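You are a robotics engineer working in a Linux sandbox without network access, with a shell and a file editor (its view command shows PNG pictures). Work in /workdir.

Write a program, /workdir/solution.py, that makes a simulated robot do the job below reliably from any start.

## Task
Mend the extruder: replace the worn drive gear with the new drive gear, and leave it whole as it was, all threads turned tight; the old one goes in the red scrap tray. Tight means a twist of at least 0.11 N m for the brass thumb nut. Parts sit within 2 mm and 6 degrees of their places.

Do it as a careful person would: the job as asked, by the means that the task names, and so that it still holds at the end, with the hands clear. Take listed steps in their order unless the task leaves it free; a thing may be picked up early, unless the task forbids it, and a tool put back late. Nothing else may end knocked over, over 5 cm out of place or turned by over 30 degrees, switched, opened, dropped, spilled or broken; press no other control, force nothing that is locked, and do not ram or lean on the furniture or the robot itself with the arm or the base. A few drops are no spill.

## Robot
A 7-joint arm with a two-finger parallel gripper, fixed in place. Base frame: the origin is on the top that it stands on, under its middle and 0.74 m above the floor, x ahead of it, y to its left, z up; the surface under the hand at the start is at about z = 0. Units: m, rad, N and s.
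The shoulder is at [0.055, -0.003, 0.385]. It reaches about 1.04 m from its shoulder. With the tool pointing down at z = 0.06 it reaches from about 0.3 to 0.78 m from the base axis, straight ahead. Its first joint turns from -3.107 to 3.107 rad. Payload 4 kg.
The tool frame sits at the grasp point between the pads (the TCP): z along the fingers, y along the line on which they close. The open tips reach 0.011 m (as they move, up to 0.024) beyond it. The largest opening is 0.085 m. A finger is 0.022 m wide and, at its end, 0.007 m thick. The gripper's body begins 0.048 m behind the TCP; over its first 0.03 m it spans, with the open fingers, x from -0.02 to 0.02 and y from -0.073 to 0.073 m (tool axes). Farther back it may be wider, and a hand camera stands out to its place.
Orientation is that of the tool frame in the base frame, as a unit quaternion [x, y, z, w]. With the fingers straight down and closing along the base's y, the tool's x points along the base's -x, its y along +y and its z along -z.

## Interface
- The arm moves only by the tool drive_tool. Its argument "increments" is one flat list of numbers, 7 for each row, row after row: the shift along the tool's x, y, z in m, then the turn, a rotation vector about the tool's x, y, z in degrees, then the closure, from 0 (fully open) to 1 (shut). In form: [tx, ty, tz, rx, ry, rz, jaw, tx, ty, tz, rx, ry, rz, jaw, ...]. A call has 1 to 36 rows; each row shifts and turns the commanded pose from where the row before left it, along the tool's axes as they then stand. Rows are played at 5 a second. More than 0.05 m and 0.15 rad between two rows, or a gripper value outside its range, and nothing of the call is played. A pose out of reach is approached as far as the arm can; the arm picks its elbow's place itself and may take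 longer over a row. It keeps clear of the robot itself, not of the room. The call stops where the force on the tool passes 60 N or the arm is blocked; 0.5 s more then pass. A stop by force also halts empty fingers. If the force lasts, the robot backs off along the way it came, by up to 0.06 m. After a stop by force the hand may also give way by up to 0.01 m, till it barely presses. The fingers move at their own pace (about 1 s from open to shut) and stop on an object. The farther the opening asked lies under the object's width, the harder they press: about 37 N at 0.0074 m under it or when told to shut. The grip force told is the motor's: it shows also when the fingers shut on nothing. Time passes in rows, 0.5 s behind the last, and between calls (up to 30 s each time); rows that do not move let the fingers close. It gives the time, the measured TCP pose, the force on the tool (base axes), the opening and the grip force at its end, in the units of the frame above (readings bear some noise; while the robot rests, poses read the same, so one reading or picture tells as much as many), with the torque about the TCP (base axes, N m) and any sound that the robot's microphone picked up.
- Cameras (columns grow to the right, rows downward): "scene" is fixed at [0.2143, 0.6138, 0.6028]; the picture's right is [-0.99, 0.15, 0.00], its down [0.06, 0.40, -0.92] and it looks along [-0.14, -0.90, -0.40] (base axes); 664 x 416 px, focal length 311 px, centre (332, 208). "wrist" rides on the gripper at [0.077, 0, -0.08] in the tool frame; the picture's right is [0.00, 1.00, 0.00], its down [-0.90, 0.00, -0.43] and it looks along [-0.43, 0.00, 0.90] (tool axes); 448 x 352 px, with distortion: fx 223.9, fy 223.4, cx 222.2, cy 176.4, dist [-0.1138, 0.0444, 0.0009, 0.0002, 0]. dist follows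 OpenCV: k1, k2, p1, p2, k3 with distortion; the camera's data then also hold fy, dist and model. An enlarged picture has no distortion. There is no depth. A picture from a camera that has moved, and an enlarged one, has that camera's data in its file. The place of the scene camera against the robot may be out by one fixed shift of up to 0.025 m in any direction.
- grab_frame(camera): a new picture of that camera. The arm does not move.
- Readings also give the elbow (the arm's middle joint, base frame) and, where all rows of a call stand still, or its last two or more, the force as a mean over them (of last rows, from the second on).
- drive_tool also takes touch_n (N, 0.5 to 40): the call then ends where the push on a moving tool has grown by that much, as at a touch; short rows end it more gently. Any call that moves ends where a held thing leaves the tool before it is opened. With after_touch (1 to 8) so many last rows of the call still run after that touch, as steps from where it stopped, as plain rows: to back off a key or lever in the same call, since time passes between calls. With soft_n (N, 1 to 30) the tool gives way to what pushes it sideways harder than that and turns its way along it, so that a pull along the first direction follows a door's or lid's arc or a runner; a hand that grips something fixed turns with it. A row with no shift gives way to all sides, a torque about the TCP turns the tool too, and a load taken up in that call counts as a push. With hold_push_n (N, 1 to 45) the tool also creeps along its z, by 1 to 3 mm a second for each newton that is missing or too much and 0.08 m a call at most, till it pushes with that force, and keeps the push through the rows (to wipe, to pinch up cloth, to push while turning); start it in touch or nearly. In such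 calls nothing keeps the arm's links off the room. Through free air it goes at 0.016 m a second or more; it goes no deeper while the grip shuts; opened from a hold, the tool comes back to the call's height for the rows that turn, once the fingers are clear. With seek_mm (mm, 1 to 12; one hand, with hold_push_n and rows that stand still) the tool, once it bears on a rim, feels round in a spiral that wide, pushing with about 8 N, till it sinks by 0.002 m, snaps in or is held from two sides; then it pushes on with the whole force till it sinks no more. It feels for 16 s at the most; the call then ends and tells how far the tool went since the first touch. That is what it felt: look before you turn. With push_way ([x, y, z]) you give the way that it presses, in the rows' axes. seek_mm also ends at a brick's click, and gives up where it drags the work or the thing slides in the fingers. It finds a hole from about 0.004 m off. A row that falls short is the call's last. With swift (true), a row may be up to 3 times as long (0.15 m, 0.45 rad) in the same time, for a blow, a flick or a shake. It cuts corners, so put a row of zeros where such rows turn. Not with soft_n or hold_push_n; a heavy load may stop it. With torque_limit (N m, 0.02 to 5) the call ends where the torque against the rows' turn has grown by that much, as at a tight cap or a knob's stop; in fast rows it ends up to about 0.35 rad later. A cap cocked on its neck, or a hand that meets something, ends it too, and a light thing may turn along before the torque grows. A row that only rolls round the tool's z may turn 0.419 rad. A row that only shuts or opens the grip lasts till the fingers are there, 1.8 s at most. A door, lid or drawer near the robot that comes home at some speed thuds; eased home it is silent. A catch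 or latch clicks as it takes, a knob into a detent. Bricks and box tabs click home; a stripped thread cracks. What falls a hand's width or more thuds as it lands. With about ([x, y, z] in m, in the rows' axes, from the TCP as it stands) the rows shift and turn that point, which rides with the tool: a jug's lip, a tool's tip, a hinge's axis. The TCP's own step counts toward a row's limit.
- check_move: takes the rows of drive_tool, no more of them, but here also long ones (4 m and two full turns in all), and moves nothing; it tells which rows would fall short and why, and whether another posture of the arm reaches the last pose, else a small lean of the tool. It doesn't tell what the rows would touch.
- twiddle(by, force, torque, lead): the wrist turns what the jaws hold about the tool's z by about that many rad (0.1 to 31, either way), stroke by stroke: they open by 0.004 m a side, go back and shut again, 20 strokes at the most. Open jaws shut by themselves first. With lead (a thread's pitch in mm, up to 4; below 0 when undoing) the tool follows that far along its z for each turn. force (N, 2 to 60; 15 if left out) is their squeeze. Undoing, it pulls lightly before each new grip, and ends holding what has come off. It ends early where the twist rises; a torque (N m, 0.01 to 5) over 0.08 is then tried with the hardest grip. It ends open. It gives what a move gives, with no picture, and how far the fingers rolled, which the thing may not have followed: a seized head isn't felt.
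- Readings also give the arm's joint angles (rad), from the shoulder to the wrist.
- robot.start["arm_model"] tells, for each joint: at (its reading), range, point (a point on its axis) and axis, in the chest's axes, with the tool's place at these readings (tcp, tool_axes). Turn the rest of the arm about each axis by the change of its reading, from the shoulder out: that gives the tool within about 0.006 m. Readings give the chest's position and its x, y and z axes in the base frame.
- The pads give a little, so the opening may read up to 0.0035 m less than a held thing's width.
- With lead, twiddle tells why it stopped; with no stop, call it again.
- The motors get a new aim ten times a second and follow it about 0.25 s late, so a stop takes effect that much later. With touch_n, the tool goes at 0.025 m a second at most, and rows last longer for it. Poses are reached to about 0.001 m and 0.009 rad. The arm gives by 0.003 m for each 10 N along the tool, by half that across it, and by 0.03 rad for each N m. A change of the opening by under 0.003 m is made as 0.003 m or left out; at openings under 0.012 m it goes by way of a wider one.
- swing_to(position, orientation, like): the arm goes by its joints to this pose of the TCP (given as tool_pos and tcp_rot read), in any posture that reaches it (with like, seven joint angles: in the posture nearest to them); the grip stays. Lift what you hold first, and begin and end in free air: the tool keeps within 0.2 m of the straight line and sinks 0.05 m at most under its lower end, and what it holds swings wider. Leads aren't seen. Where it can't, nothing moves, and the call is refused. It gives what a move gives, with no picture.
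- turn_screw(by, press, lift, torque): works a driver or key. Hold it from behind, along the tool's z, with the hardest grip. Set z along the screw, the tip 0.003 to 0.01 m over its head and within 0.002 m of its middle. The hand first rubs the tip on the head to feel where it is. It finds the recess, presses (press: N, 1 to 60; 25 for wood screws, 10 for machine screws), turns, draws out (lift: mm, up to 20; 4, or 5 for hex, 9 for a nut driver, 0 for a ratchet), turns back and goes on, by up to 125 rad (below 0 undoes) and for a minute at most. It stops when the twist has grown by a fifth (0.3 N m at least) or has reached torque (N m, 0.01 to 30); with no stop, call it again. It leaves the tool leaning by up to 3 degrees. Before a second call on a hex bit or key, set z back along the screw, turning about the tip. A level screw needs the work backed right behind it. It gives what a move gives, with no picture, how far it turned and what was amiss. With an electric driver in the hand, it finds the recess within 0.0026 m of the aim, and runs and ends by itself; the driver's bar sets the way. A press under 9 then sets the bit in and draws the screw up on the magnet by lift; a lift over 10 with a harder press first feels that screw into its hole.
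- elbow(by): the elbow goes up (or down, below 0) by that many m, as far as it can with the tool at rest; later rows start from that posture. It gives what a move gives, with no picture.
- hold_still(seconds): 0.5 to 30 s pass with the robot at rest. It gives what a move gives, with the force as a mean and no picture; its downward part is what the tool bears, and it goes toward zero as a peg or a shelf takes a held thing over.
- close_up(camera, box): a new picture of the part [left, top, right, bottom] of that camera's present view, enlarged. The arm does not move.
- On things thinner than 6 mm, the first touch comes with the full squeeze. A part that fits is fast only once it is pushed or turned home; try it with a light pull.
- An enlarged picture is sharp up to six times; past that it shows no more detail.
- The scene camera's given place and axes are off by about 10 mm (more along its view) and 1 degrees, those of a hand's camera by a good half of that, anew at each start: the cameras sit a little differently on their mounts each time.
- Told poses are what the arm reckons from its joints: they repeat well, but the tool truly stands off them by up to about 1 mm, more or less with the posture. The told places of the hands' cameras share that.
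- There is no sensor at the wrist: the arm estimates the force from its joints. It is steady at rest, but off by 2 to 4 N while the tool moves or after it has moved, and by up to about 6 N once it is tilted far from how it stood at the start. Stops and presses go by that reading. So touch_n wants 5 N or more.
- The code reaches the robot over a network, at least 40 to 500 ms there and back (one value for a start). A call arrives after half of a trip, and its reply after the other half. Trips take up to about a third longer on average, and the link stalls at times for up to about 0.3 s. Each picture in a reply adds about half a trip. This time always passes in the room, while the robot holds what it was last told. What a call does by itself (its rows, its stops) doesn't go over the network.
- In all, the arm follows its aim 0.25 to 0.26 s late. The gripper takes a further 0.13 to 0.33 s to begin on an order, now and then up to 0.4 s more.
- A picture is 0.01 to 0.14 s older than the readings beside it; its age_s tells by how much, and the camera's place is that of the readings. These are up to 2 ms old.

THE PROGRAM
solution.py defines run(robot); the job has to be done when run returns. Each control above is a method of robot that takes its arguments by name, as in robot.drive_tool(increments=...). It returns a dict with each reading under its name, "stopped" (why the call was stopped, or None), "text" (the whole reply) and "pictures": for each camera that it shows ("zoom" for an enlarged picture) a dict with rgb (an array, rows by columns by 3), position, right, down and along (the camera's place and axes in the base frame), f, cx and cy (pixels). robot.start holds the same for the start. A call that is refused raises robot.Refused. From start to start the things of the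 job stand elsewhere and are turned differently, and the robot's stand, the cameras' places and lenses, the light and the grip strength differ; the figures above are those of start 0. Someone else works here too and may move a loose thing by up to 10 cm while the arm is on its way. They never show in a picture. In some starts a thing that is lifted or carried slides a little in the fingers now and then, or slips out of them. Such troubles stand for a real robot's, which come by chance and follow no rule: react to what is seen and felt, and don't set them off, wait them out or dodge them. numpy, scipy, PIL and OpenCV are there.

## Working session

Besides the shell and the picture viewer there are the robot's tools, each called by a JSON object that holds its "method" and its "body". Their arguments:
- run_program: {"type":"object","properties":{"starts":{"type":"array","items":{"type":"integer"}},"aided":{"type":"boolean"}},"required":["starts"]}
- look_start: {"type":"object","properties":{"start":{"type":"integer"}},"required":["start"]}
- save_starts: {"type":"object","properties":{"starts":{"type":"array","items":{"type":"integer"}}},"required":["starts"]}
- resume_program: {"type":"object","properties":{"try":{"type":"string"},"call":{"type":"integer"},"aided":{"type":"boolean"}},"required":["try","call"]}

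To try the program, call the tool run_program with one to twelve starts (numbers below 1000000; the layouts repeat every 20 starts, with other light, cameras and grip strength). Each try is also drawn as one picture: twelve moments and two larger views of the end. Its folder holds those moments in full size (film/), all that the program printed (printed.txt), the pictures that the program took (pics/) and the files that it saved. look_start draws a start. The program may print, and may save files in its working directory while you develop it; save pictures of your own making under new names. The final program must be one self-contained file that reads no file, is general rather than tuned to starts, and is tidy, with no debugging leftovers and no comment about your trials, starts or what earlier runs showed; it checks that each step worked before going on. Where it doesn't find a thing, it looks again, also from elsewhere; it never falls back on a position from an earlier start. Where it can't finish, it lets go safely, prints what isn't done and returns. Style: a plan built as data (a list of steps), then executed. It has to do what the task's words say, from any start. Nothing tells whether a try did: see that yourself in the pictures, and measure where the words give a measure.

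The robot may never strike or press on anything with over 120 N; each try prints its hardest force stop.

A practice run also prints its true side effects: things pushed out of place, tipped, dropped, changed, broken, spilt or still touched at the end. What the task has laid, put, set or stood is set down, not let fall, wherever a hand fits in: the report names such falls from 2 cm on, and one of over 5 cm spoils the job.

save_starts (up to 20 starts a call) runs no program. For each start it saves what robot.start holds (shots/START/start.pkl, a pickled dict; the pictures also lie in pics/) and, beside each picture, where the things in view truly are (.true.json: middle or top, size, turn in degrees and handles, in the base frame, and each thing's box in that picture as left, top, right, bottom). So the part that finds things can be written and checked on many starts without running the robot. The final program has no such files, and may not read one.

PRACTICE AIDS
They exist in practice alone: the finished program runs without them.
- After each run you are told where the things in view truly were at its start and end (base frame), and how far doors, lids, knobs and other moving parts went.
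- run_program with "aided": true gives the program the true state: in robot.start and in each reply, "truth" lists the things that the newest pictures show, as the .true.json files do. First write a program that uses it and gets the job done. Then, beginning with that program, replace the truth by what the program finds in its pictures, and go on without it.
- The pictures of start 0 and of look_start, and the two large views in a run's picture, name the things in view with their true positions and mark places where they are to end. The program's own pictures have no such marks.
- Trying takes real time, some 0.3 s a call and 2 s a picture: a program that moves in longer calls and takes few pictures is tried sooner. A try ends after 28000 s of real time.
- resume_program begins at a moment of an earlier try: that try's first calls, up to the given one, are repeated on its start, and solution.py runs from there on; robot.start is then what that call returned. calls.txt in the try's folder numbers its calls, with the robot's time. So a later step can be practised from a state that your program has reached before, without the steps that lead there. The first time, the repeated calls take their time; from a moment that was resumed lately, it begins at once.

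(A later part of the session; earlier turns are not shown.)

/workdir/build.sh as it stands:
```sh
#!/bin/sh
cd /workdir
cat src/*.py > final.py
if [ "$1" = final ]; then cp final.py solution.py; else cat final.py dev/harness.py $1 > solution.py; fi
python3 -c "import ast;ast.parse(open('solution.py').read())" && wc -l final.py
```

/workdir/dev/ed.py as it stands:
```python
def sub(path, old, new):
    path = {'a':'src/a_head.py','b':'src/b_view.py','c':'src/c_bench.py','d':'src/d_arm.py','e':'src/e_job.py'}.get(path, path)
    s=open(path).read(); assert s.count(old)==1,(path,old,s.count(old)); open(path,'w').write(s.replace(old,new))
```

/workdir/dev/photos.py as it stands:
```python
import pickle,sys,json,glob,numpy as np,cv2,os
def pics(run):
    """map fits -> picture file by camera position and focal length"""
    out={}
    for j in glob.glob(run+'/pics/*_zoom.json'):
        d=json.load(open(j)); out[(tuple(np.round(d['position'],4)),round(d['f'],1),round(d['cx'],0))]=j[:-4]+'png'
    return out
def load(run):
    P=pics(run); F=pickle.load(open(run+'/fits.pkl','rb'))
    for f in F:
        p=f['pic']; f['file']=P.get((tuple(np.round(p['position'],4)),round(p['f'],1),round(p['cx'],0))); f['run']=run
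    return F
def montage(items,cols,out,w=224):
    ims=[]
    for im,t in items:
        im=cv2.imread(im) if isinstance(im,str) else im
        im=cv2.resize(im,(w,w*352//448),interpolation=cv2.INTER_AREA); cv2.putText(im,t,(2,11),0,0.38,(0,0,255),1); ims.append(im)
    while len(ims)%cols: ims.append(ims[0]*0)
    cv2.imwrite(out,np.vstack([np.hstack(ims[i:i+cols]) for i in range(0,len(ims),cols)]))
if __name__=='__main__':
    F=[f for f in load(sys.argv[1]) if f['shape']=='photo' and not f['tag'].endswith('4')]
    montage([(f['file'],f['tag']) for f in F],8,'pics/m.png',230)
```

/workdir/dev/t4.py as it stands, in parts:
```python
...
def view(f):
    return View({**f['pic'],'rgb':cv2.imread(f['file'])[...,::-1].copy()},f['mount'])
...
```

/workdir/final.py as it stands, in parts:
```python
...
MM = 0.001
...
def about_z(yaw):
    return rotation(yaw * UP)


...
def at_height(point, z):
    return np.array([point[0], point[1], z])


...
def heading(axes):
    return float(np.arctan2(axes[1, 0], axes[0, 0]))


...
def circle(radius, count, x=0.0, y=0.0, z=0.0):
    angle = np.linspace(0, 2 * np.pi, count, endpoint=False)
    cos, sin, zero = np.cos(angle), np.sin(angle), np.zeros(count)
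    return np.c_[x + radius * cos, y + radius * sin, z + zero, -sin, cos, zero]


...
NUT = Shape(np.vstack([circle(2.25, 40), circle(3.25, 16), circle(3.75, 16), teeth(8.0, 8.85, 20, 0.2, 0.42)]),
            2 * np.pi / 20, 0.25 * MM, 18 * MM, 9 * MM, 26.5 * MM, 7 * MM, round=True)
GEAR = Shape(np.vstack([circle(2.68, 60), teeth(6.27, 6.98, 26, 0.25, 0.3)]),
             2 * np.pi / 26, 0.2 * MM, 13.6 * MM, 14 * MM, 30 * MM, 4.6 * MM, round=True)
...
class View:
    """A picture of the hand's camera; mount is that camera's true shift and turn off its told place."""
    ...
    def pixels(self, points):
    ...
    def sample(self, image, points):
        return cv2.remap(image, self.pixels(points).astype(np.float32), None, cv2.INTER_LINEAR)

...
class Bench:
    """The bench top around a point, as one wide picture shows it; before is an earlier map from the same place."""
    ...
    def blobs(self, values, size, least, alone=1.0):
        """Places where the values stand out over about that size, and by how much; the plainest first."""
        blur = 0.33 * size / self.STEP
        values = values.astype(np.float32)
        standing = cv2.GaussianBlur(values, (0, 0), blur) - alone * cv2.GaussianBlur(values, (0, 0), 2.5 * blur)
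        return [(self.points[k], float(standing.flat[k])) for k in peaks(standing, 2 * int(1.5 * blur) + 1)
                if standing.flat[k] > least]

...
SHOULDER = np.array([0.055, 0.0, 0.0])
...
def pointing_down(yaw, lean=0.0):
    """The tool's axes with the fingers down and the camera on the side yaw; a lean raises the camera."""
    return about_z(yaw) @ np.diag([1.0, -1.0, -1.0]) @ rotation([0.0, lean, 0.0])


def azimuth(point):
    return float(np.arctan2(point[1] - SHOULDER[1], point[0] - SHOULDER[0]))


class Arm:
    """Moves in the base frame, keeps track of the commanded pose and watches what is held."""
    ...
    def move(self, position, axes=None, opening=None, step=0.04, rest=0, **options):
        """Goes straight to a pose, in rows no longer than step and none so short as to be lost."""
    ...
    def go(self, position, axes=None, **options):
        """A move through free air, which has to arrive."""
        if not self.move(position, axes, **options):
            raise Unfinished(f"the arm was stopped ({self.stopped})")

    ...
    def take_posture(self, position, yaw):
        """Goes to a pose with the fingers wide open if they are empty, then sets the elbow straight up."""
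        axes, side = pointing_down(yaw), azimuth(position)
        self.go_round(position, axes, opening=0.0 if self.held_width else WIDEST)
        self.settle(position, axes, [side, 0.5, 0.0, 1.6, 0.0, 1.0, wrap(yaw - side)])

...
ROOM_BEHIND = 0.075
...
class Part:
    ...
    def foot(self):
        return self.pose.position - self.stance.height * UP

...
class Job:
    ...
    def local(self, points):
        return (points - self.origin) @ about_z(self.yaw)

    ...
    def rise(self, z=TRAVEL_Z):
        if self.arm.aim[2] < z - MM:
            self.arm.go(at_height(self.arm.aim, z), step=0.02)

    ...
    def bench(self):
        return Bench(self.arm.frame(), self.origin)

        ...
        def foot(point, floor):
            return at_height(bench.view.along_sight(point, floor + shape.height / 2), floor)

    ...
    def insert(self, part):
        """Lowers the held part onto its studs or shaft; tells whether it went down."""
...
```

View /workdir/pics/m.png

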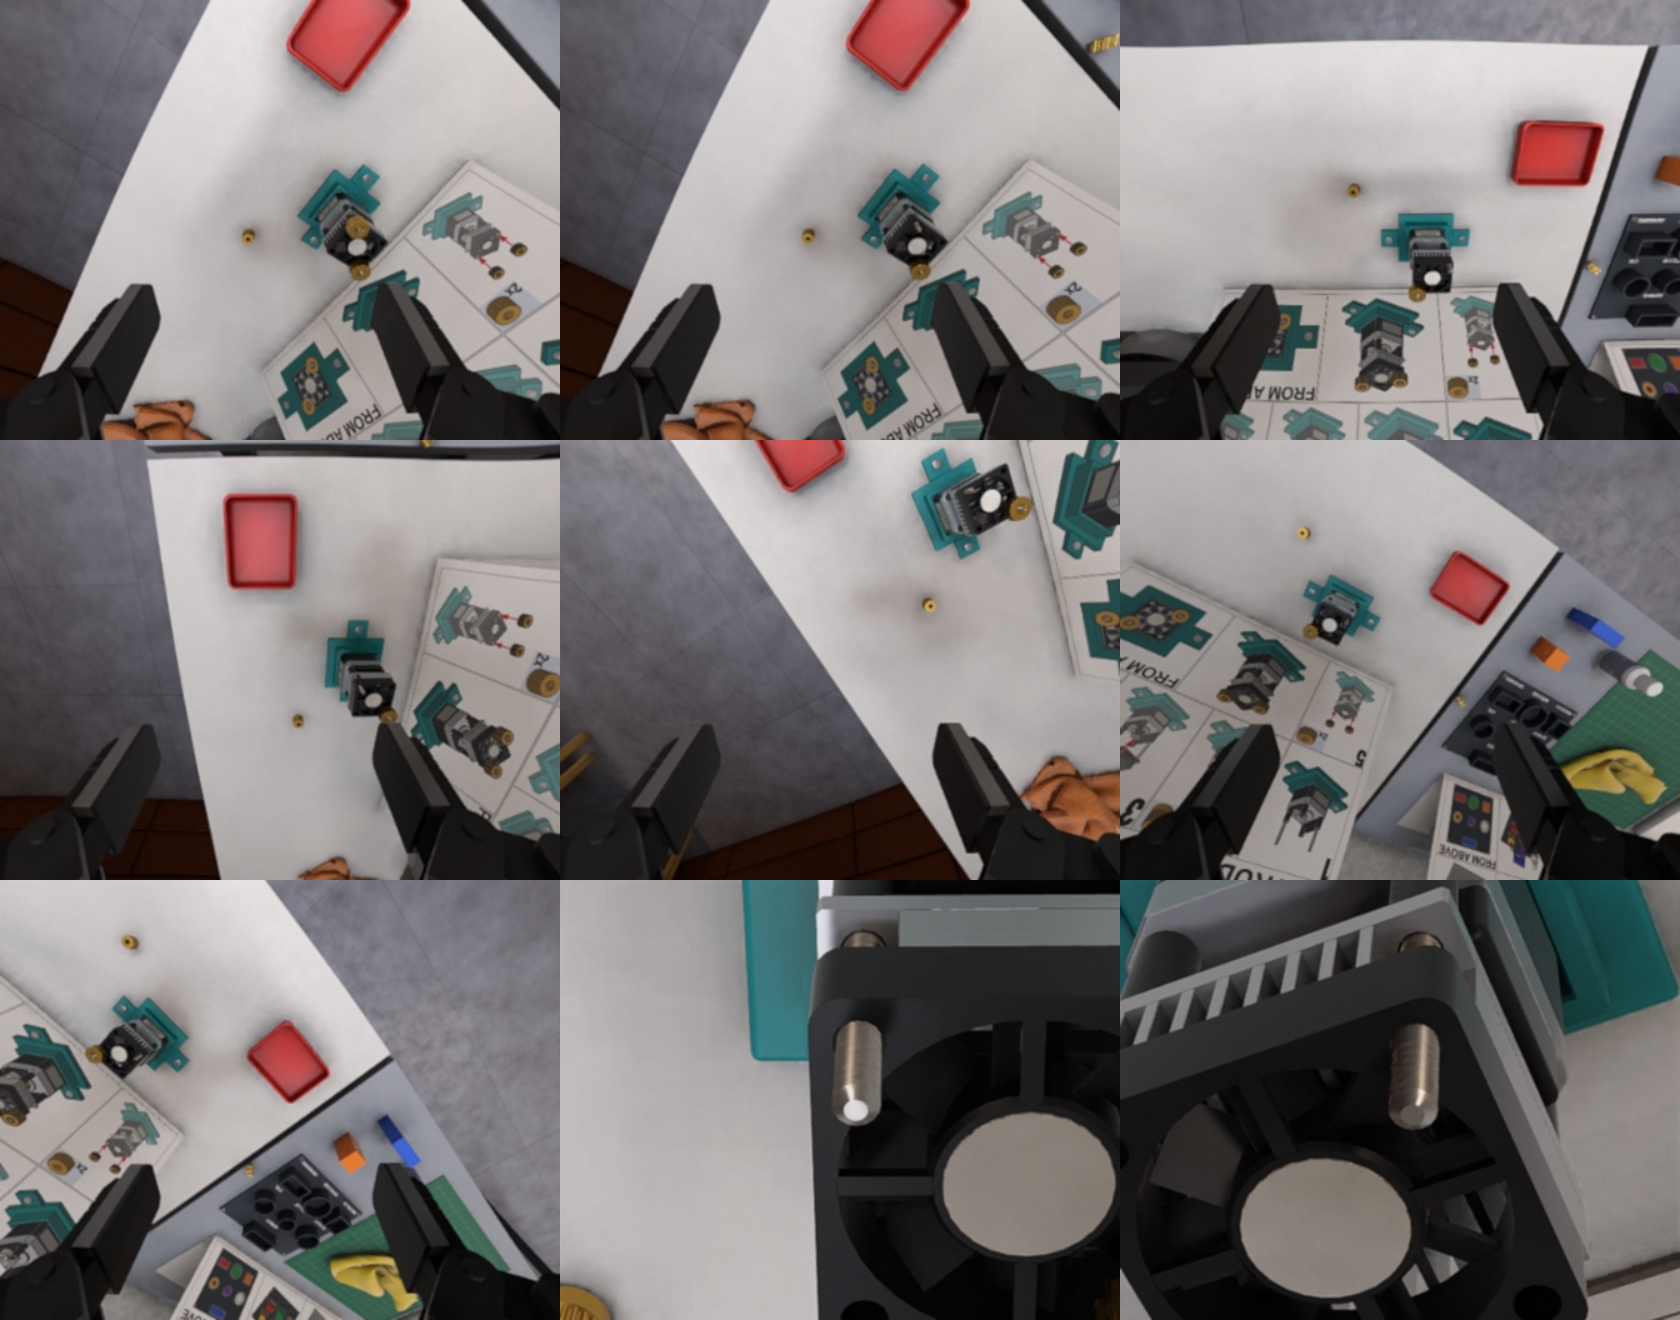

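```bash
cd /workdir && cp solution.py /tmp/clean_022.py && cat > dev/probe.py <<'E'

def run(robot):
    arm = Arm(robot)
    log = open('log.txt', 'w')
    def chk(tag, poses):
        rows = []
        for (start, axes), (goal, goal_axes) in zip([(arm.aim, arm.aim_axes)] + poses, poses):
            turn = Rotation.from_matrix(axes.T @ goal_axes).as_rotvec()
            rows += [*axes.T @ (goal - start), *np.degrees(turn), 0]
        t = robot.check_move(increments=[float(v) for v in rows])['text']
        print(tag, t[:500].replace('\n', ' | '), file=log)
    def st(tag): print(tag, arm.position, np.round(np.degrees(heading(arm.axes))), arm.joints, arm.stopped, file=log)
    arm.go(at_height(arm.aim, 0.42), step=0.02); st('risen')
    side = azimuth(arm.aim)
    for s in (side, side - 0.3, side - 0.6, side + 0.3, side + 0.6):
        look = SHOULDER + np.array([0.42 * np.cos(s), 0.42 * np.sin(s), 0.42])
        chk(f'side {s:.2f}', [(look, pointing_down(s))])
        chk(f'   same yaw', [(look, arm.aim_axes)])
    robot.grab_frame(camera='scene'); robot.grab_frame(camera='wrist')
    look = SHOULDER + np.array([0.42 * np.cos(side), 0.42 * np.sin(side), 0.42])
    arm.move(look, pointing_down(side)); st('moved')
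    arm.move(look, pointing_down(side)); st('moved again')
    try:
        r = robot.swing_to(position=look.tolist(), orientation=Rotation.from_matrix(pointing_down(side)).as_quat().tolist(), like=[side, 0.5, 0.0, 1.6, 0.0, 1.0, 0.0]); print(r['text'], file=log)
    except robot.Refused as e: print('refused', e, file=log)
    robot.grab_frame(camera='scene'); robot.grab_frame(camera='wrist')
    log.close()
E
cat final.py dev/probe.py > solution.py
python3 - <<'E'
import json,cv2,numpy as np,pickle
ims=[cv2.imread(f'shots/{s}/pics/000_scene.png') for s in (103,13,7,17,6,19)]
cv2.imwrite('pics/m.png',np.vstack([np.hstack(ims[i:i+2]) for i in (0,2,4)]))
E
```

```text
(no output)
```

{"method": "run_program", "body": {"starts": [103], "aided": true}}

```text
start 103: the program ran to its end; ended at 7 s after 18 calls; force stops 0; side effects: none; picture: runs/024_start103/film.png
truly, at the start (base frame, m): new drive gear middle [0.388, 0.372, 0.007], turned -170.0 degrees; extruder heat sink middle [0.43, 0.282, 0.069], turned -180.0 degrees; extruder fan middle [0.43, 0.282, 0.079], turned -180.0 degrees; brass thumb nut middle [0.446, 0.298, 0.089], turned -180.0 degrees; brass thumb nut middle [0.414, 0.266, 0.089], turned -180.0 degrees; red scrap tray top [0.57, 0.392, 0.004], turned 180.0 degrees; orange t-shirt middle [-0.158, 0.247, 0.026], its own corners (two of the hem, then the upper outer ends) [[-0.181, 0.302, 0.006], [-0.134, 0.277, 0.002], [-0.192, 0.238, 0.001], [-0.012, 0.249, 0.007]], the middle of its top edge [-0.12, 0.208, 0.002], 20% lying open
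truly, at the end (base frame, m): new drive gear middle [0.388, 0.372, 0.007], turned -170.0 degrees; extruder heat sink middle [0.43, 0.282, 0.069], turned -180.0 degrees; extruder fan middle [0.43, 0.282, 0.079], turned -180.0 degrees; brass thumb nut middle [0.446, 0.298, 0.089], turned -180.0 degrees; brass thumb nut middle [0.414, 0.266, 0.089], turned -180.0 degrees; red scrap tray top [0.57, 0.392, 0.004], turned 180.0 degrees
```

View /workdir/pics/m.png

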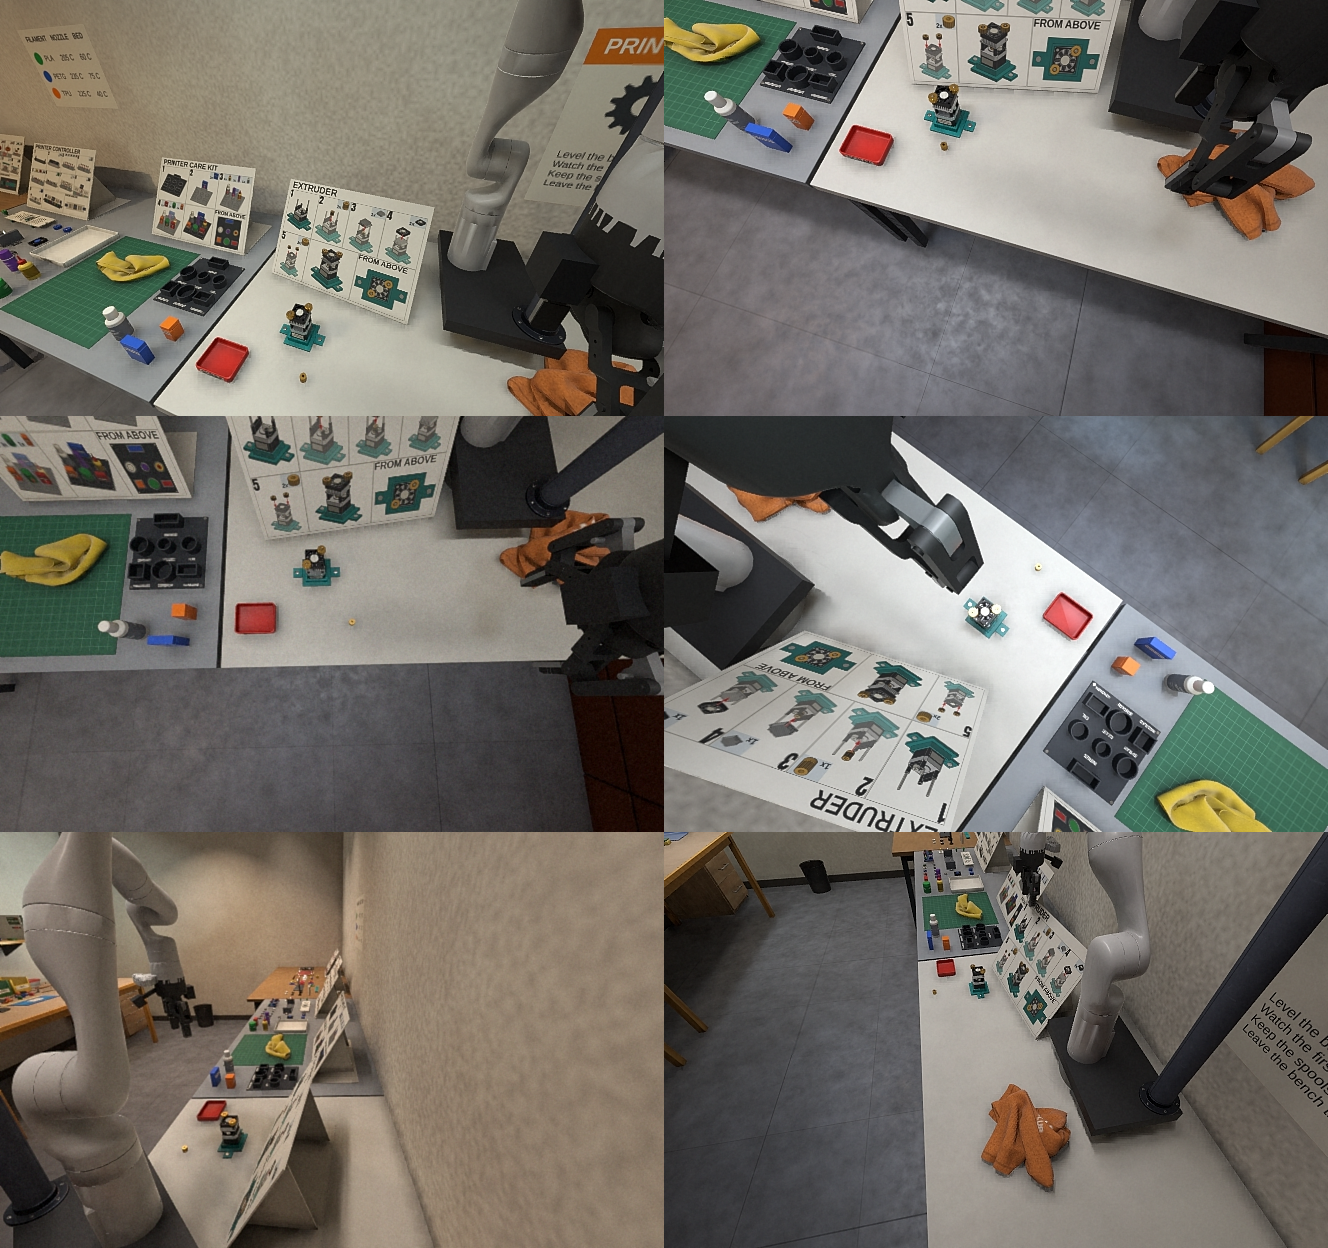

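```bash
cd /workdir && cat runs/024_start103/log.txt; python3 - <<'E'
import pickle,numpy as np
# foot of the pole from two scene pictures
rays=[]
for s,(u,v) in ((103,(540,326)),(7,(548,497-416)),(19,(1161-664,1099-832))):
    p=pickle.load(open(f'shots/{s}/start.pkl','rb'))['pictures']['scene']
    d=np.array(p['along'])+(u-p['cx'])/p['f']*np.array(p['right'])+(v-p['cy'])/p['f']*np.array(p['down'])
    e=np.array(p['position']); print(s,[np.round(e+d*(z-e[2])/d[2],3) for z in (0.05,0.1)])
E
```

```text
risen [0.0874 0.4333 0.4205] 180.0 [1.377, 0.309, -0.18, 1.447, 0.056, 1.391, 1.585] None
side 1.50 every row is in reach
   same yaw every row is in reach
side 1.20 every row is in reach
   same yaw every row is in reach
side 0.90 every row is in reach
   same yaw every row is in reach
side 1.80 every row is in reach
   same yaw every row is in reach
side 2.10 every row is in reach
   same yaw every row is in reach
moved [0.0877 0.4335 0.4199] 176.0 [1.381, 0.311, -0.175, 1.445, 0.054, 1.391, 1.522] stopped in row 2: the arm was blocked (arm near the robot's body); the commanded pose is now the measured one
moved again [0.0879 0.4336 0.4197] 174.0 [1.381, 0.311, -0.173, 1.445, 0.054, 1.391, 1.485] stopped in row 2: the arm was blocked (arm near the robot's body); the commanded pose is now the measured one
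refused it found no way there; nothing moved
103 [array([-0.131,  0.089,  0.05 ]), array([-0.098,  0.137,  0.1  ])]
7 [array([-0.126,  0.102,  0.05 ]), array([-0.076,  0.139,  0.1  ])]
19 [array([-0.104,  0.128,  0.05 ]), array([-0.068,  0.152,  0.1  ])]
```

```bash
cd /workdir && cat > dev/probe.py <<'E'

def run(robot):
    arm = Arm(robot)
    log = open('log.txt', 'w')
    def st(tag): print(tag, arm.position, np.round(np.degrees(heading(arm.axes))), arm.joints, (arm.stopped or '')[:75], file=log, flush=True)
    def P(s, r, z): return SHOULDER + np.array([r * np.cos(s), r * np.sin(s), z])
    arm.move(at_height(arm.aim, 0.42), step=0.02); st('risen')
    arm.move(P(1.1, 0.42, 0.42), pointing_down(1.1)); st('to 1.1')
    arm.move(P(1.1, 0.42, 0.42), pointing_down(1.1)); st('to 1.1')
    for z in (0.42, 0.32, 0.24, 0.14):
        for r in (0.5, 0.42, 0.33, 0.27):
            try: arm.take_posture(P(1.2, r, z), 1.2)
            except Unfinished: st('posture'); continue
            for s in np.arange(1.3, 2.15, 0.1):
                if not arm.move(P(s, r, z), pointing_down(s)): break
            st(f'z {z} r {r} s {s:.1f}')
            for s in np.arange(s - 0.2, 1.15, -0.2):
                if not arm.move(P(s, r, z), pointing_down(s)): st('   back')
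    arm.move(P(1.2, 0.42, 0.42), pointing_down(1.2))
    arm.move(P(1.2, 0.45, 0.6), pointing_down(1.2)); st('high')
    arm.move(P(1.2, 0.45, 0.6), pointing_down(1.2, 0.9)); st('lean'); robot.grab_frame(camera='wrist')
    log.close()
E
cat final.py dev/probe.py > solution.py
```

```text
(no output)
```

{"method": "run_program", "body": {"starts": [103], "aided": true}}

```text
start 103: the program ran to its end; ended at 295 s after 238 calls; force stops 0; side effects: none; picture: runs/025_start103/film.png
truly, at the start (base frame, m): new drive gear middle [0.388, 0.372, 0.007], turned -170.0 degrees; extruder heat sink middle [0.43, 0.282, 0.069], turned -180.0 degrees; extruder fan middle [0.43, 0.282, 0.079], turned -180.0 degrees; brass thumb nut middle [0.446, 0.298, 0.089], turned -180.0 degrees; brass thumb nut middle [0.414, 0.266, 0.089], turned -180.0 degrees; red scrap tray top [0.57, 0.392, 0.004], turned 180.0 degrees; orange t-shirt middle [-0.158, 0.247, 0.026], its own corners (two of the hem, then the upper outer ends) [[-0.181, 0.302, 0.006], [-0.134, 0.277, 0.002], [-0.192, 0.238, 0.001], [-0.012, 0.249, 0.007]], the middle of its top edge [-0.12, 0.208, 0.002], 20% lying open
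truly, at the end (base frame, m): new drive gear middle [0.388, 0.372, 0.007], turned -170.0 degrees; extruder heat sink middle [0.43, 0.282, 0.069], turned -180.0 degrees; extruder fan middle [0.43, 0.282, 0.079], turned -180.0 degrees; brass thumb nut middle [0.446, 0.298, 0.089], turned -180.0 degrees; brass thumb nut middle [0.414, 0.266, 0.089], turned -180.0 degrees; red scrap tray top [0.57, 0.392, 0.004], turned 180.0 degrees
```

```bash
cd /workdir && cat $(ls -d runs/*_start103 | tail -1)/log.txt
```

```text
risen [0.0874 0.4333 0.4205] 180.0 [1.377, 0.309, -0.18, 1.447, 0.056, 1.391, 1.585] 
to 1.1 [0.2461 0.3743 0.4204] 63.0 [1.292, 0.262, 0.25, 1.511, -0.068, 1.377, 0.058] 
to 1.1 [0.2459 0.3744 0.4202] 63.0 [1.293, 0.262, 0.248, 1.511, -0.066, 1.375, 0.059] 
z 0.42 r 0.5 s 2.1 [-0.1978  0.432   0.4199] 120.0 [1.719, 0.565, -0.731, 1.18, 0.368, 1.524, -0.284] 
z 0.42 r 0.42 s 1.5 [0.1103 0.4157 0.42  ] 82.0 [1.33, 0.272, -0.159, 1.499, 0.045, 1.374, -0.054] stopped in row 2: the arm was blocked (arm near the robot's body); the comm
z 0.42 r 0.33 s 2.1 [-0.1115  0.2849  0.4198] 120.0 [0.991, 0.368, -1.492, 1.721, 0.37, 1.401, -0.447] 
z 0.42 r 0.27 s 2.1 [-0.0328  0.2556  0.4202] 109.0 [2.653, -0.126, 0.656, 1.908, 0.079, 1.333, -0.119] 
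z 0.32 r 0.5 s 2.1 [-0.1979  0.4322  0.3196] 120.0 [1.745, 0.611, -0.621, 1.415, 0.365, 1.23, -0.304] 
z 0.32 r 0.42 s 2.1 [-0.1575  0.3631  0.3196] 120.0 [1.553, 0.483, -0.815, 1.689, 0.384, 1.138, -0.375] 
z 0.32 r 0.33 s 2.1 [-0.1111  0.2852  0.3197] 120.0 [1.164, 0.428, -1.265, 1.953, 0.461, 1.098, -0.525] 
z 0.32 r 0.27 s 2.1 [-0.0333  0.2549  0.32  ] 109.0 [0.77, 0.154, -1.25, 2.112, 0.173, 0.988, -0.213] 
z 0.24 r 0.5 s 2.1 [-0.1979  0.4319  0.2397] 120.0 [1.813, 0.679, -0.489, 1.541, 0.358, 1.012, -0.302] 
z 0.24 r 0.42 s 2.1 [-0.1578  0.3631  0.2398] 120.0 [1.663, 0.565, -0.658, 1.82, 0.438, 0.904, -0.426] 
z 0.24 r 0.33 s 2.1 [-0.1114  0.2855  0.2401] 120.0 [1.395, 0.487, -0.962, 2.096, 0.546, 0.829, -0.585] 
z 0.24 r 0.27 s 2.1 [-0.0451  0.2508  0.2402] 112.0 [1.265, 0.293, -0.836, 2.271, 0.339, 0.698, -0.394] 
z 0.14 r 0.5 s 2.1 [-0.1974  0.4325  0.1405] 120.0 [1.969, 0.792, -0.222, 1.635, 0.236, 0.74, -0.202] 
z 0.14 r 0.42 s 2.1 [-0.1568  0.363   0.1404] 120.0 [1.765, 0.731, -0.504, 1.916, 0.572, 0.641, -0.531] 
z 0.14 r 0.33 s 2.1 [-0.1113  0.285   0.1399] 120.0 [1.703, 0.634, -0.552, 2.211, 0.733, 0.48, -0.737] 
z 0.14 r 0.27 s 2.1 [-0.0437  0.2521  0.1395] 111.0 [1.581, 0.56, -0.499, 2.402, 0.845, 0.347, -0.885] 
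high [0.217  0.4198 0.6011] 69.0 [0.949, 0.459, -0.628, 0.693, 0.297, 2.049, -0.18] 
lean [0.2168 0.42   0.6008] 69.0 [0.539, -0.295, -0.442, 1.819, -0.403, 0.721, 0.36] 
```

```bash
cd /workdir && ./build.sh final && cmp solution.py /tmp/clean_022.py && echo "clean restored"; cat dev/t4.py | head -30; cat runs/022_start100/pics/099_wrist.json | head -c 700; echo; for s in 104 108 109; do echo $s; tail -1 runs/022_start$s/calls.txt; cat runs/022_start$s/printed.txt; done
```

```text
1357 final.py
clean restored
import sys; sys.path.insert(0,'.')
from final import *
from photos import load, montage
import final, time
NAME={v:k for k,v in vars(final).items() if isinstance(v,Shape)}
SH={'nut':NUT,'new':GEAR,'worn':GEAR,'fan':FAN,'sink':SINK}
def view(f):
    return View({**f['pic'],'rgb':cv2.imread(f['file'])[...,::-1].copy()},f['mount'])
def draw(v,shape,pose,k=2):
    im=cv2.resize(v.rgb[...,::-1].copy(),None,fx=k,fy=k,interpolation=cv2.INTER_CUBIC)
    for p in v.pixels(pose.position+shape.outline[:,:3]@pose.axes.T*MM): cv2.circle(im,tuple(int(round((x+.5)*k-.5)) for x in p),1,(255,0,0),-1)
    return im
def cases():
    for s in (2,5,13,0,1,6,7,9,12,18,19):
        for f in load(f'runs/014_start{s}'):
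            if f['shape']=='photo' and f['file'] and f['truth']:
                n,c,y,t=min(f['truth'],key=lambda t:np.linalg.norm(t[1]-f['point']))
                if np.linalg.norm(c-f['point'])<0.03 and c[2]>0 and n in SH:
                    r=[r for r in f['raw'] if 'centre' in r and np.allclose(r['centre'][:2],c[:2])][0]
                    yield s,f,n,np.array(r['centre']),t
def stance(n,t):
    sh=SH[n]
    if t<45 or (n=='nut' and t>135): return sh
    if t>135: return FALLEN[sh][-1]
    return FALLEN[sh][0] if sh.round else None
if __name__=='__main__':
    items=[]
    for s,f,n,c,t in cases():
        st=stance(n,t)
        if s==5 and st and st.tips and f['pic']['position'][2]<0.2:
{"position": [0.4597, -0.3897, 0.3197], "right": [-0.0006, -1.0, 0.001], "down": [-0.9032, 0.0009, 0.4293], "along": [-0.4293, -0.0006, -0.9032], "f": 223.9, "cx": 222.2, "cy": 176.4, "fy": 223.4, "dist": [-0.1138, 0.0444, 0.0009, 0.0002, 0], "model": "radial", "age_s": 0.082}
104
507 1038.1 s drive_tool
The extruder is mended.
108
463 1070.2 s drive_tool
The extruder is mended.
109
492 1053.6 s drive_tool
The extruder is mended.
```

```bash
cd /workdir && cat > dev/t9.py <<'E'
import sys,json; sys.path.insert(0,'.')
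from final import *
def V(f):
    d=json.load(open(f+'.json')); d['rgb']=cv2.imread(f+'.png')[...,::-1].copy(); return View(d,np.zeros(6))
def odd(b, shape, brass):
    top = b.top
    around = cv2.medianBlur(np.clip(150 * top, 0, 255).astype(np.uint8), 2 * int(1.5 * shape.width / b.STEP) + 1) / 150
    if brass:
        y = lambda c: (np.minimum(c[..., 0], 1.3 * c[..., 1]) - c[..., 2] - 2 * np.maximum(c[...,0] - 1.45 * c[...,1], 0)) / (c[..., 0] + 0.2)
        v = np.clip((y(top) - y(around)) / 0.3, 0, 1)
    else:
        v = np.clip((np.abs(top - around) / (top + around + 0.2)).max(2) / 0.2, 0, 1)
    return b.blobs(v, shape.width + 4 * MM, 0.08, alone=1.7)
o=np.array([0.282,-0.43,0]); yaw=np.pi/2
ims=[]
for n in ('089','099','102','105','110','113'):
    v=V(f'runs/022_start100/pics/{n}_wrist'); b=Bench(v,o,0.4)
    im=cv2.resize(v.rgb[...,::-1].copy(),None,fx=1.3,fy=1.3)
    for brass,col in ((True,(0,0,255)),(False,(255,0,0))):
        L=[(p,s) for p,s in odd(b,NUT if brass else GEAR,brass) if ((p-o)@about_z(yaw))[1]<0.11]
        print(n,brass,[(tuple(np.round(((p-o)@about_z(yaw))[:2]*1000).astype(int).tolist()),round(s,2)) for p,s in L[:8]])
        for k,(p,s) in enumerate(L[:8]):
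            u=(v.pixels(p)*1.3).astype(int); cv2.circle(im,tuple(u.tolist()),10+3*brass,col,1); cv2.putText(im,str(k),(int(u[0])+(12 if brass else -22),int(u[1])),0,0.45,col,1)
    ims.append(im)
cv2.imwrite('pics/m.png',np.vstack([np.hstack(ims[i:i+3]) for i in (0,3)]))
E
python3 dev/t9.py
```

```text
089 True [((54, 76), 0.36), ((92, -72), 0.34), ((-130, -164), 0.33), ((-248, 48), 0.24), ((314, -328), 0.23), ((-6, -8), 0.2), ((-198, -76), 0.17), ((-178, -104), 0.14)]
089 False [((92, -72), 0.31), ((322, -238), 0.28), ((314, -328), 0.26), ((244, -142), 0.25), ((-90, -228), 0.18), ((-132, -162), 0.15), ((18, -382), 0.15), ((-104, -86), 0.12)]
099 True [((14, 92), 0.36), ((94, -66), 0.32), ((-244, 50), 0.28), ((224, 106), 0.17), ((14, -6), 0.17), ((-94, -114), 0.15), ((-98, 100), 0.15), ((-202, -114), 0.13)]
099 False [((94, -66), 0.32), ((400, -78), 0.23), ((324, -222), 0.22), ((306, -258), 0.19), ((-228, -258), 0.17), ((234, 84), 0.14), ((-296, -120), 0.13), ((-114, 82), 0.13)]
102 True [((90, -72), 0.34), ((78, 58), 0.29), ((-2, -10), 0.19), ((380, -400), 0.16), ((-240, 44), 0.12)]
102 False [((90, -72), 0.33), ((268, -238), 0.3), ((106, -292), 0.27), ((-236, -366), 0.18), ((-184, -150), 0.17), ((-104, -150), 0.16), ((-186, -400), 0.15), ((-236, -214), 0.14)]
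105 True [((30, 68), 0.36), ((84, -66), 0.34), ((-166, -156), 0.17), ((-116, -70), 0.17), ((-56, 24), 0.11), ((-152, -128), 0.1), ((-76, -2), 0.09)]
105 False [((-202, -220), 0.32), ((80, -68), 0.3), ((358, -234), 0.29), ((276, -122), 0.21), ((-264, -324), 0.16), ((-166, -156), 0.1), ((-112, -144), 0.1), ((-114, -68), 0.09)]
110 True [((36, 60), 0.35), ((100, -66), 0.33), ((-234, 50), 0.29), ((-342, -82), 0.18), ((-382, -148), 0.18), ((-342, -102), 0.16), ((-280, -108), 0.1), ((-332, -150), 0.09)]
110 False [((98, -66), 0.33), ((328, -52), 0.2), ((-96, -142), 0.18), ((-94, -82), 0.18), ((-296, -164), 0.14), ((-346, 106), 0.14), ((-252, -382), 0.14), ((-178, -82), 0.14)]
113 True [((48, 88), 0.37), ((100, -60), 0.34), ((-236, 56), 0.3), ((-372, -134), 0.25), ((2, 2), 0.2), ((-344, -70), 0.17), ((-280, -104), 0.11)]
113 False [((100, -60), 0.34), ((-96, -136), 0.19), ((224, 2), 0.17), ((40, -216), 0.16), ((-296, -158), 0.16), ((-96, -74), 0.15), ((-178, -134), 0.13), ((-218, -210), 0.13)]
```

View /workdir/pics/m.png

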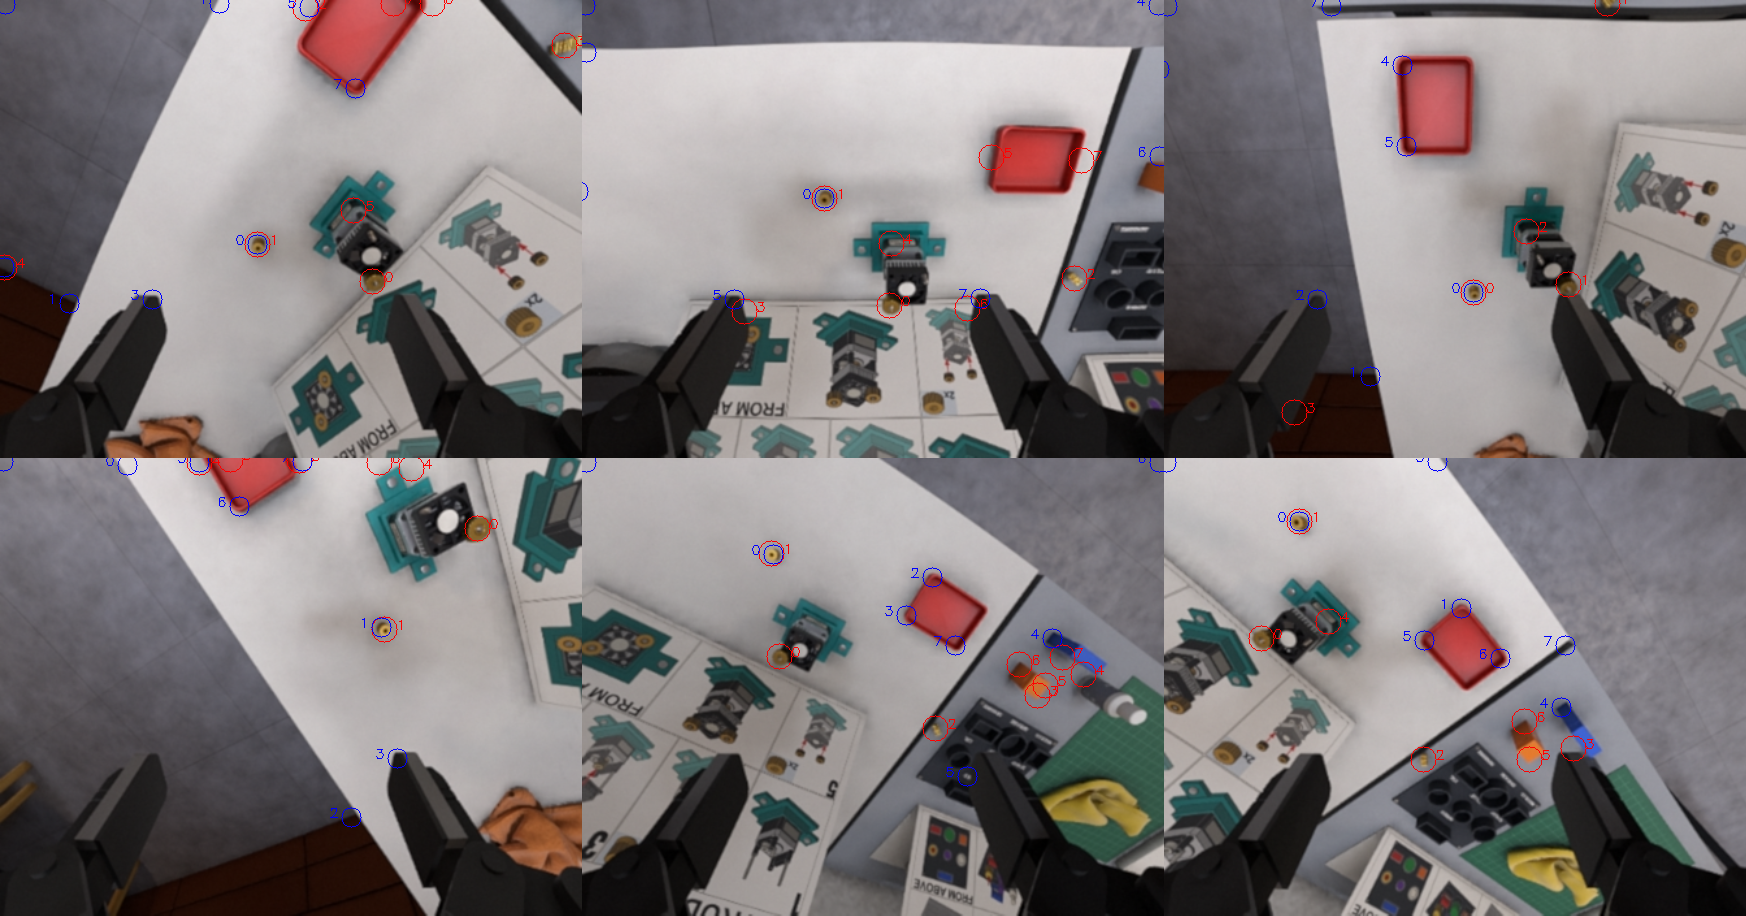

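```bash
cd /workdir && for d in runs/018* runs/019* runs/020* runs/021*; do echo -n "${d#runs/}:"; sed -n '1,/> calibrate/p' $d/log.txt | awk '/~swing/{n++} /look_for_cover/{c++} END{printf "%d/%d  ", n, c}'; done; echo; for d in runs/022*; do echo -n "${d#runs/}: "; head -22 $d/calls.txt | awk '{printf "%s", substr($4,1,1)}'; echo; done; sed -n '1,/> calibrate/p' runs/021_start40/log.txt | cut -c1-170
```

```text
018_start0:1/8  018_start10:1/3  018_start15:1/4  018_start16:1/2  018_start17:1/8  018_start19:1/3  018_start5:1/3  018_start8:1/3  019_start20:1/3  019_start21:1/2  019_start22:1/2  019_start23:1/2  019_start24:1/3  019_start25:1/3  019_start26:1/2  019_start27:1/3  019_start28:1/2  019_start29:1/2  019_start30:1/2  019_start31:1/2  020_start32:1/2  020_start33:1/2  020_start34:1/3  020_start35:1/3  020_start36:1/2  020_start37:1/3  020_start38:1/2  020_start39:1/3  021_start33:1/3  021_start37:1/3  021_start38:1/2  021_start39:1/3  021_start40:1/4  021_start41:1/2  
022_start100: dddsgccccccdcgdcgdsdcd
022_start101: dddsgcdcgdsdcdcdcdcdcd
022_start102: dddsgcdcgdsdcdcdcdcdcd
022_start103: dd
022_start104: dddsgcdcgdsdcdcdcdcdcd
022_start105: dddsgcccdcgdcgdsdcdcdc
022_start106: dddsgcdcgdsdcdcdcdcdcd
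022_start107: dddsgcccdcgdsdcdcdcdcd
022_start108: ddsgcdcgdcgdsdcdcdcdcd
022_start109: dddsgccdcgdsdcdcdcdcdc
   0    0.0  > find_extruder()
   1    1.6   ~drive 5  p=[ 358.9 -288.   420.4] y=180.0 F=[-0.5, 0.3, 0.5] Tz=-0.11 w=85.1 g=0.0 j3=0.10 
   2    4.1   ~drive 9  p=[ 359.3 -287.9  420.4] y=247.2 F=[-1.1, 0.3, -1.0] Tz=-0.12 w=85.1 g=0.1 j3=-0.09 
   3    6.5   ~drive 9  p=[ 359.8 -289.7  419.8] y=316.5 F=[-1.0, 1.8, -0.3] Tz=0.1 w=85.1 g=0.0 j3=-0.26 
   4    8.2   ~swing 0  p=[ 360.1 -289.3  420.3] y=316.3 F=[-0.4, -0.2, -1.1] Tz=0.12 w=85.1 g=0.0 j3=0.01 
   5    8.2   frame new(348,-345,14) sink(282,-430,75) fan(282,-430,84) nut(297,-446,93) nut(266,-415,93)
   6    8.2      search HUB <[  67.5 -556.5  131.1] 24.8 s0.69>
   6    8.2      search COVER <[  28.7 -581.6   89.7] 37.1 s0.23>
   6    8.2   = look_for_cover([ -17.9 -551.3   84. ]) -> None 
   7    8.2      search HUB <[ 282.  -425.5   87.4] 0.9 s1.57>
   7    8.2      search COVER <[ 282.  -425.5   87.8] -89.7 s1.17>
   7    8.2   = look_for_cover([ 290.1 -403.3   84. ]) -> <[ 280.8 -426.2   84. ] -89.7 s0.00> true fan [ 282. -430.   84.] yaw 90 tilt 0
   7    8.2   > confirm_extruder(<[ 280.8 -426.2   84. ] -89.7 s0.00>)
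   8   11.8    ~drive 6  p=[ 281.1 -426.2  359.4] y=297.9 F=[-0.8, 0.7, 0.9] Tz=-0.02 w=85.1 g=0.1 j3=0.16 
   9   11.8       search HUB <[ 281.4 -425.2   88.6] 8.5 s1.52>
   9   11.8       search COVER <[ 281.5 -425.4   89.9] -89.6 s1.16>
   9   11.8    = look_for_cover([ 280.8 -426.2   84. ]) -> <[ 280.9 -424.3   84. ] -89.6 s0.00> true fan [ 282. -430.   84.] yaw 90 tilt 0
  10   11.8    frame new(348,-345,14) sink(282,-430,75) fan(282,-430,84) nut(297,-446,93) nut(266,-415,93) tray(392,-570,20)
  11   14.7    ~drive 6  p=[ 281.2 -425.9  360.1] y=338.2 F=[-0.3, 2.1, 0.5] Tz=0.09 w=85.1 g=0.1 j3=0.01 
  12   14.7       search HUB <[ 278.8 -426.8   89.3] 9.6 s1.55>
  12   14.7       search COVER <[ 278.6 -426.7   88.8] 90.6 s1.09>
  12   14.7    = look_for_cover([ 280.8 -426.2   84. ]) -> <[ 277.6 -426.3   84. ] 90.6 s0.00> true fan [ 282. -430.   84.] yaw 90 tilt 0
  13   14.7    frame new(348,-345,14) sink(282,-430,75) fan(282,-430,84) nut(297,-446,93) nut(266,-415,93) tray(392,-570,20)
  13   14.7   = confirm_extruder -> True 
  13   14.7  > calibrate()
```

```bash
cd /workdir && PYTHONPATH=$PYTHONPATH:dev python3 - <<'E'
from ed import sub
sub('e','''SEARCH_Z = 0.42
''','''CLEAR_Z = 0.33
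SEARCH_Z = 0.42
SEARCH_SIDE = 1.1  # farther round, the raised arm comes too near the post on its own stand
LOOKOUTS = [(0.0, 0.0), (0.0, 0.9), (0.0, -0.9), (0.5, 0.0), (1.0, 0.0), (0.25, 0.0), (-0.5, 0.0), (-1.0, 0.0)]
''')
sub('e','''        arm = self.arm
        self.rise(SEARCH_Z)
        first = azimuth(arm.aim)
        for turn in (0.0, 0.6, -0.6, 1.2, -1.2, 0.3, -0.3, 1.8, -1.8):
            side = float(np.clip(first + turn, -2.2, 2.2))
            lookout = SHOULDER + np.array([0.42 * np.cos(side), 0.42 * np.sin(side), SEARCH_Z])
            arm.take_posture(lookout, side)
''','''        """Looks down from where the arm starts, then with the hand turned, then from farther to each side."""
        arm = self.arm
        self.rise(CLEAR_Z)
        first = azimuth(arm.aim)
        for aside, turn in LOOKOUTS:
            side = float(np.clip(first + aside, -SEARCH_SIDE, SEARCH_SIDE))
            lookout = SHOULDER + np.array([0.42 * np.cos(side), 0.42 * np.sin(side), SEARCH_Z])
            arm.go(at_height(lookout, arm.aim[2]))
            arm.take_posture(lookout, side + turn)
''')
sub('e','''                if pose:
                    arm.take_posture(lookout, side)
''','''                if pose:
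                    arm.take_posture(lookout, side + turn)
''')
sub('c','''    def teal_things(self):''','''    def yellow_things(self, shape):
        """Blobs of the shape's size that have the colour of brass, whatever they lie on."""
        red, green, blue = self.colours.transpose(2, 0, 1)
        yellow = (green - blue > 0.2 * (red + 0.1)) & (green > 0.62 * red) & (red > green)
        return self.blobs(self.view.sample(yellow.astype(np.float32), self.grid), shape.width + 4 * MM, 0.08, alone=1.7)

    def teal_things(self):''')
sub('e','''        """Where the part might stand: at its last place, where the map has changed, or where some thing lies."""''',
'''        """Where the part might stand: at its last place, where the map has changed, or where something like it lies."""''')
sub('e','''        things = [(foot(point, 0.0), plain) for point, plain in bench.things(shape)]
        if part.pose:
''','''        blobs = (bench.yellow_things(shape)[:5] if part.brass and part.has_fallen else []) + bench.things(shape)
        things = [(foot(point, 0.0), plain) for point, plain in blobs]
        if part.pose:
''')
sub('e','''if self.local(point)[1] < ROOM_BEHIND + 0.035][:12]''','''if self.local(point)[1] < ROOM_BEHIND + 0.035][:16]''')
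E
awk 'length>120 {print FILENAME": "FNR": "length}' src/*.py; ./build.sh && cat > dev/t9.py <<'E'
import sys,json; sys.path.insert(0,'.')
from final import *
def V(f):
    d=json.load(open(f+'.json')); d['rgb']=cv2.imread(f+'.png')[...,::-1].copy(); return View(d,np.zeros(6))
o=np.array([0.282,-0.43,0]); yaw=np.pi/2
for n in ('089','099','102','105','110','113'):
    b=Bench(V(f'runs/022_start100/pics/{n}_wrist'),o)
    print(n,[(tuple(np.round(((p-o)@about_z(yaw))[:2]*1000).astype(int).tolist()),round(s,2)) for p,s in b.yellow_things(NUT)[:10]])
E
python3 dev/t9.py
```

```text
1369 final.py
089 [((50, 74), 0.36), ((-18, 300), 0.36), ((234, 140), 0.3), ((94, -70), 0.29), ((-248, 48), 0.27), ((-96, 238), 0.17), ((-54, 244), 0.16)]
099 [((38, 300), 0.39), ((12, 88), 0.37), ((216, 146), 0.28), ((94, -66), 0.26), ((-244, 50), 0.25), ((-66, 300), 0.2), ((106, 300), 0.1)]
102 [((78, 54), 0.37), ((126, 256), 0.34), ((198, 264), 0.33), ((90, -72), 0.28), ((24, 264), 0.17), ((-62, 214), 0.15), ((-20, 220), 0.14), ((-240, 44), 0.1)]
105 [((30, 66), 0.36), ((82, -66), 0.3), ((220, 142), 0.28)]
110 [((34, 58), 0.4), ((-34, 256), 0.35), ((62, 238), 0.35), ((126, 248), 0.34), ((228, 138), 0.33), ((300, 186), 0.31), ((100, -66), 0.27), ((-236, 50), 0.22)]
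113 [((46, 86), 0.38), ((78, 282), 0.29), ((-22, 300), 0.28), ((100, -60), 0.28), ((-236, 56), 0.23), ((-52, 242), 0.1)]
```

{"method": "save_starts", "body": {"starts": [43,47,53,58,63,67,73,78,83,87,93,98,44,50,54,64,70,74,84,90]}}

```text
shots/43: start.pkl, pics/000_scene.true.json, pics/000_wrist.true.json
shots/47: start.pkl, pics/000_scene.true.json, pics/000_wrist.true.json
shots/53: start.pkl, pics/000_scene.true.json, pics/000_wrist.true.json
shots/58: start.pkl, pics/000_scene.true.json, pics/000_wrist.true.json
shots/63: start.pkl, pics/000_scene.true.json, pics/000_wrist.true.json
shots/67: start.pkl, pics/000_scene.true.json, pics/000_wrist.true.json
shots/73: start.pkl, pics/000_scene.true.json, pics/000_wrist.true.json
shots/78: start.pkl, pics/000_scene.true.json, pics/000_wrist.true.json
shots/83: start.pkl, pics/000_scene.true.json, pics/000_wrist.true.json
shots/87: start.pkl, pics/000_scene.true.json, pics/000_wrist.true.json
shots/93: start.pkl, pics/000_scene.true.json, pics/000_wrist.true.json
shots/98: start.pkl, pics/000_scene.true.json, pics/000_wrist.true.json
shots/44: start.pkl, pics/000_scene.true.json, pics/000_wrist.true.json
shots/50: start.pkl, pics/000_scene.true.json, pics/000_wrist.true.json
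shots/54: start.pkl, pics/000_scene.true.json, pics/000_wrist.true.json
shots/64: start.pkl, pics/000_scene.true.json, pics/000_wrist.true.json
shots/70: start.pkl, pics/000_scene.true.json, pics/000_wrist.true.json
shots/74: start.pkl, pics/000_scene.true.json, pics/000_wrist.true.json
shots/84: start.pkl, pics/000_scene.true.json, pics/000_wrist.true.json
shots/90: start.pkl, pics/000_scene.true.json, pics/000_wrist.true.json
```

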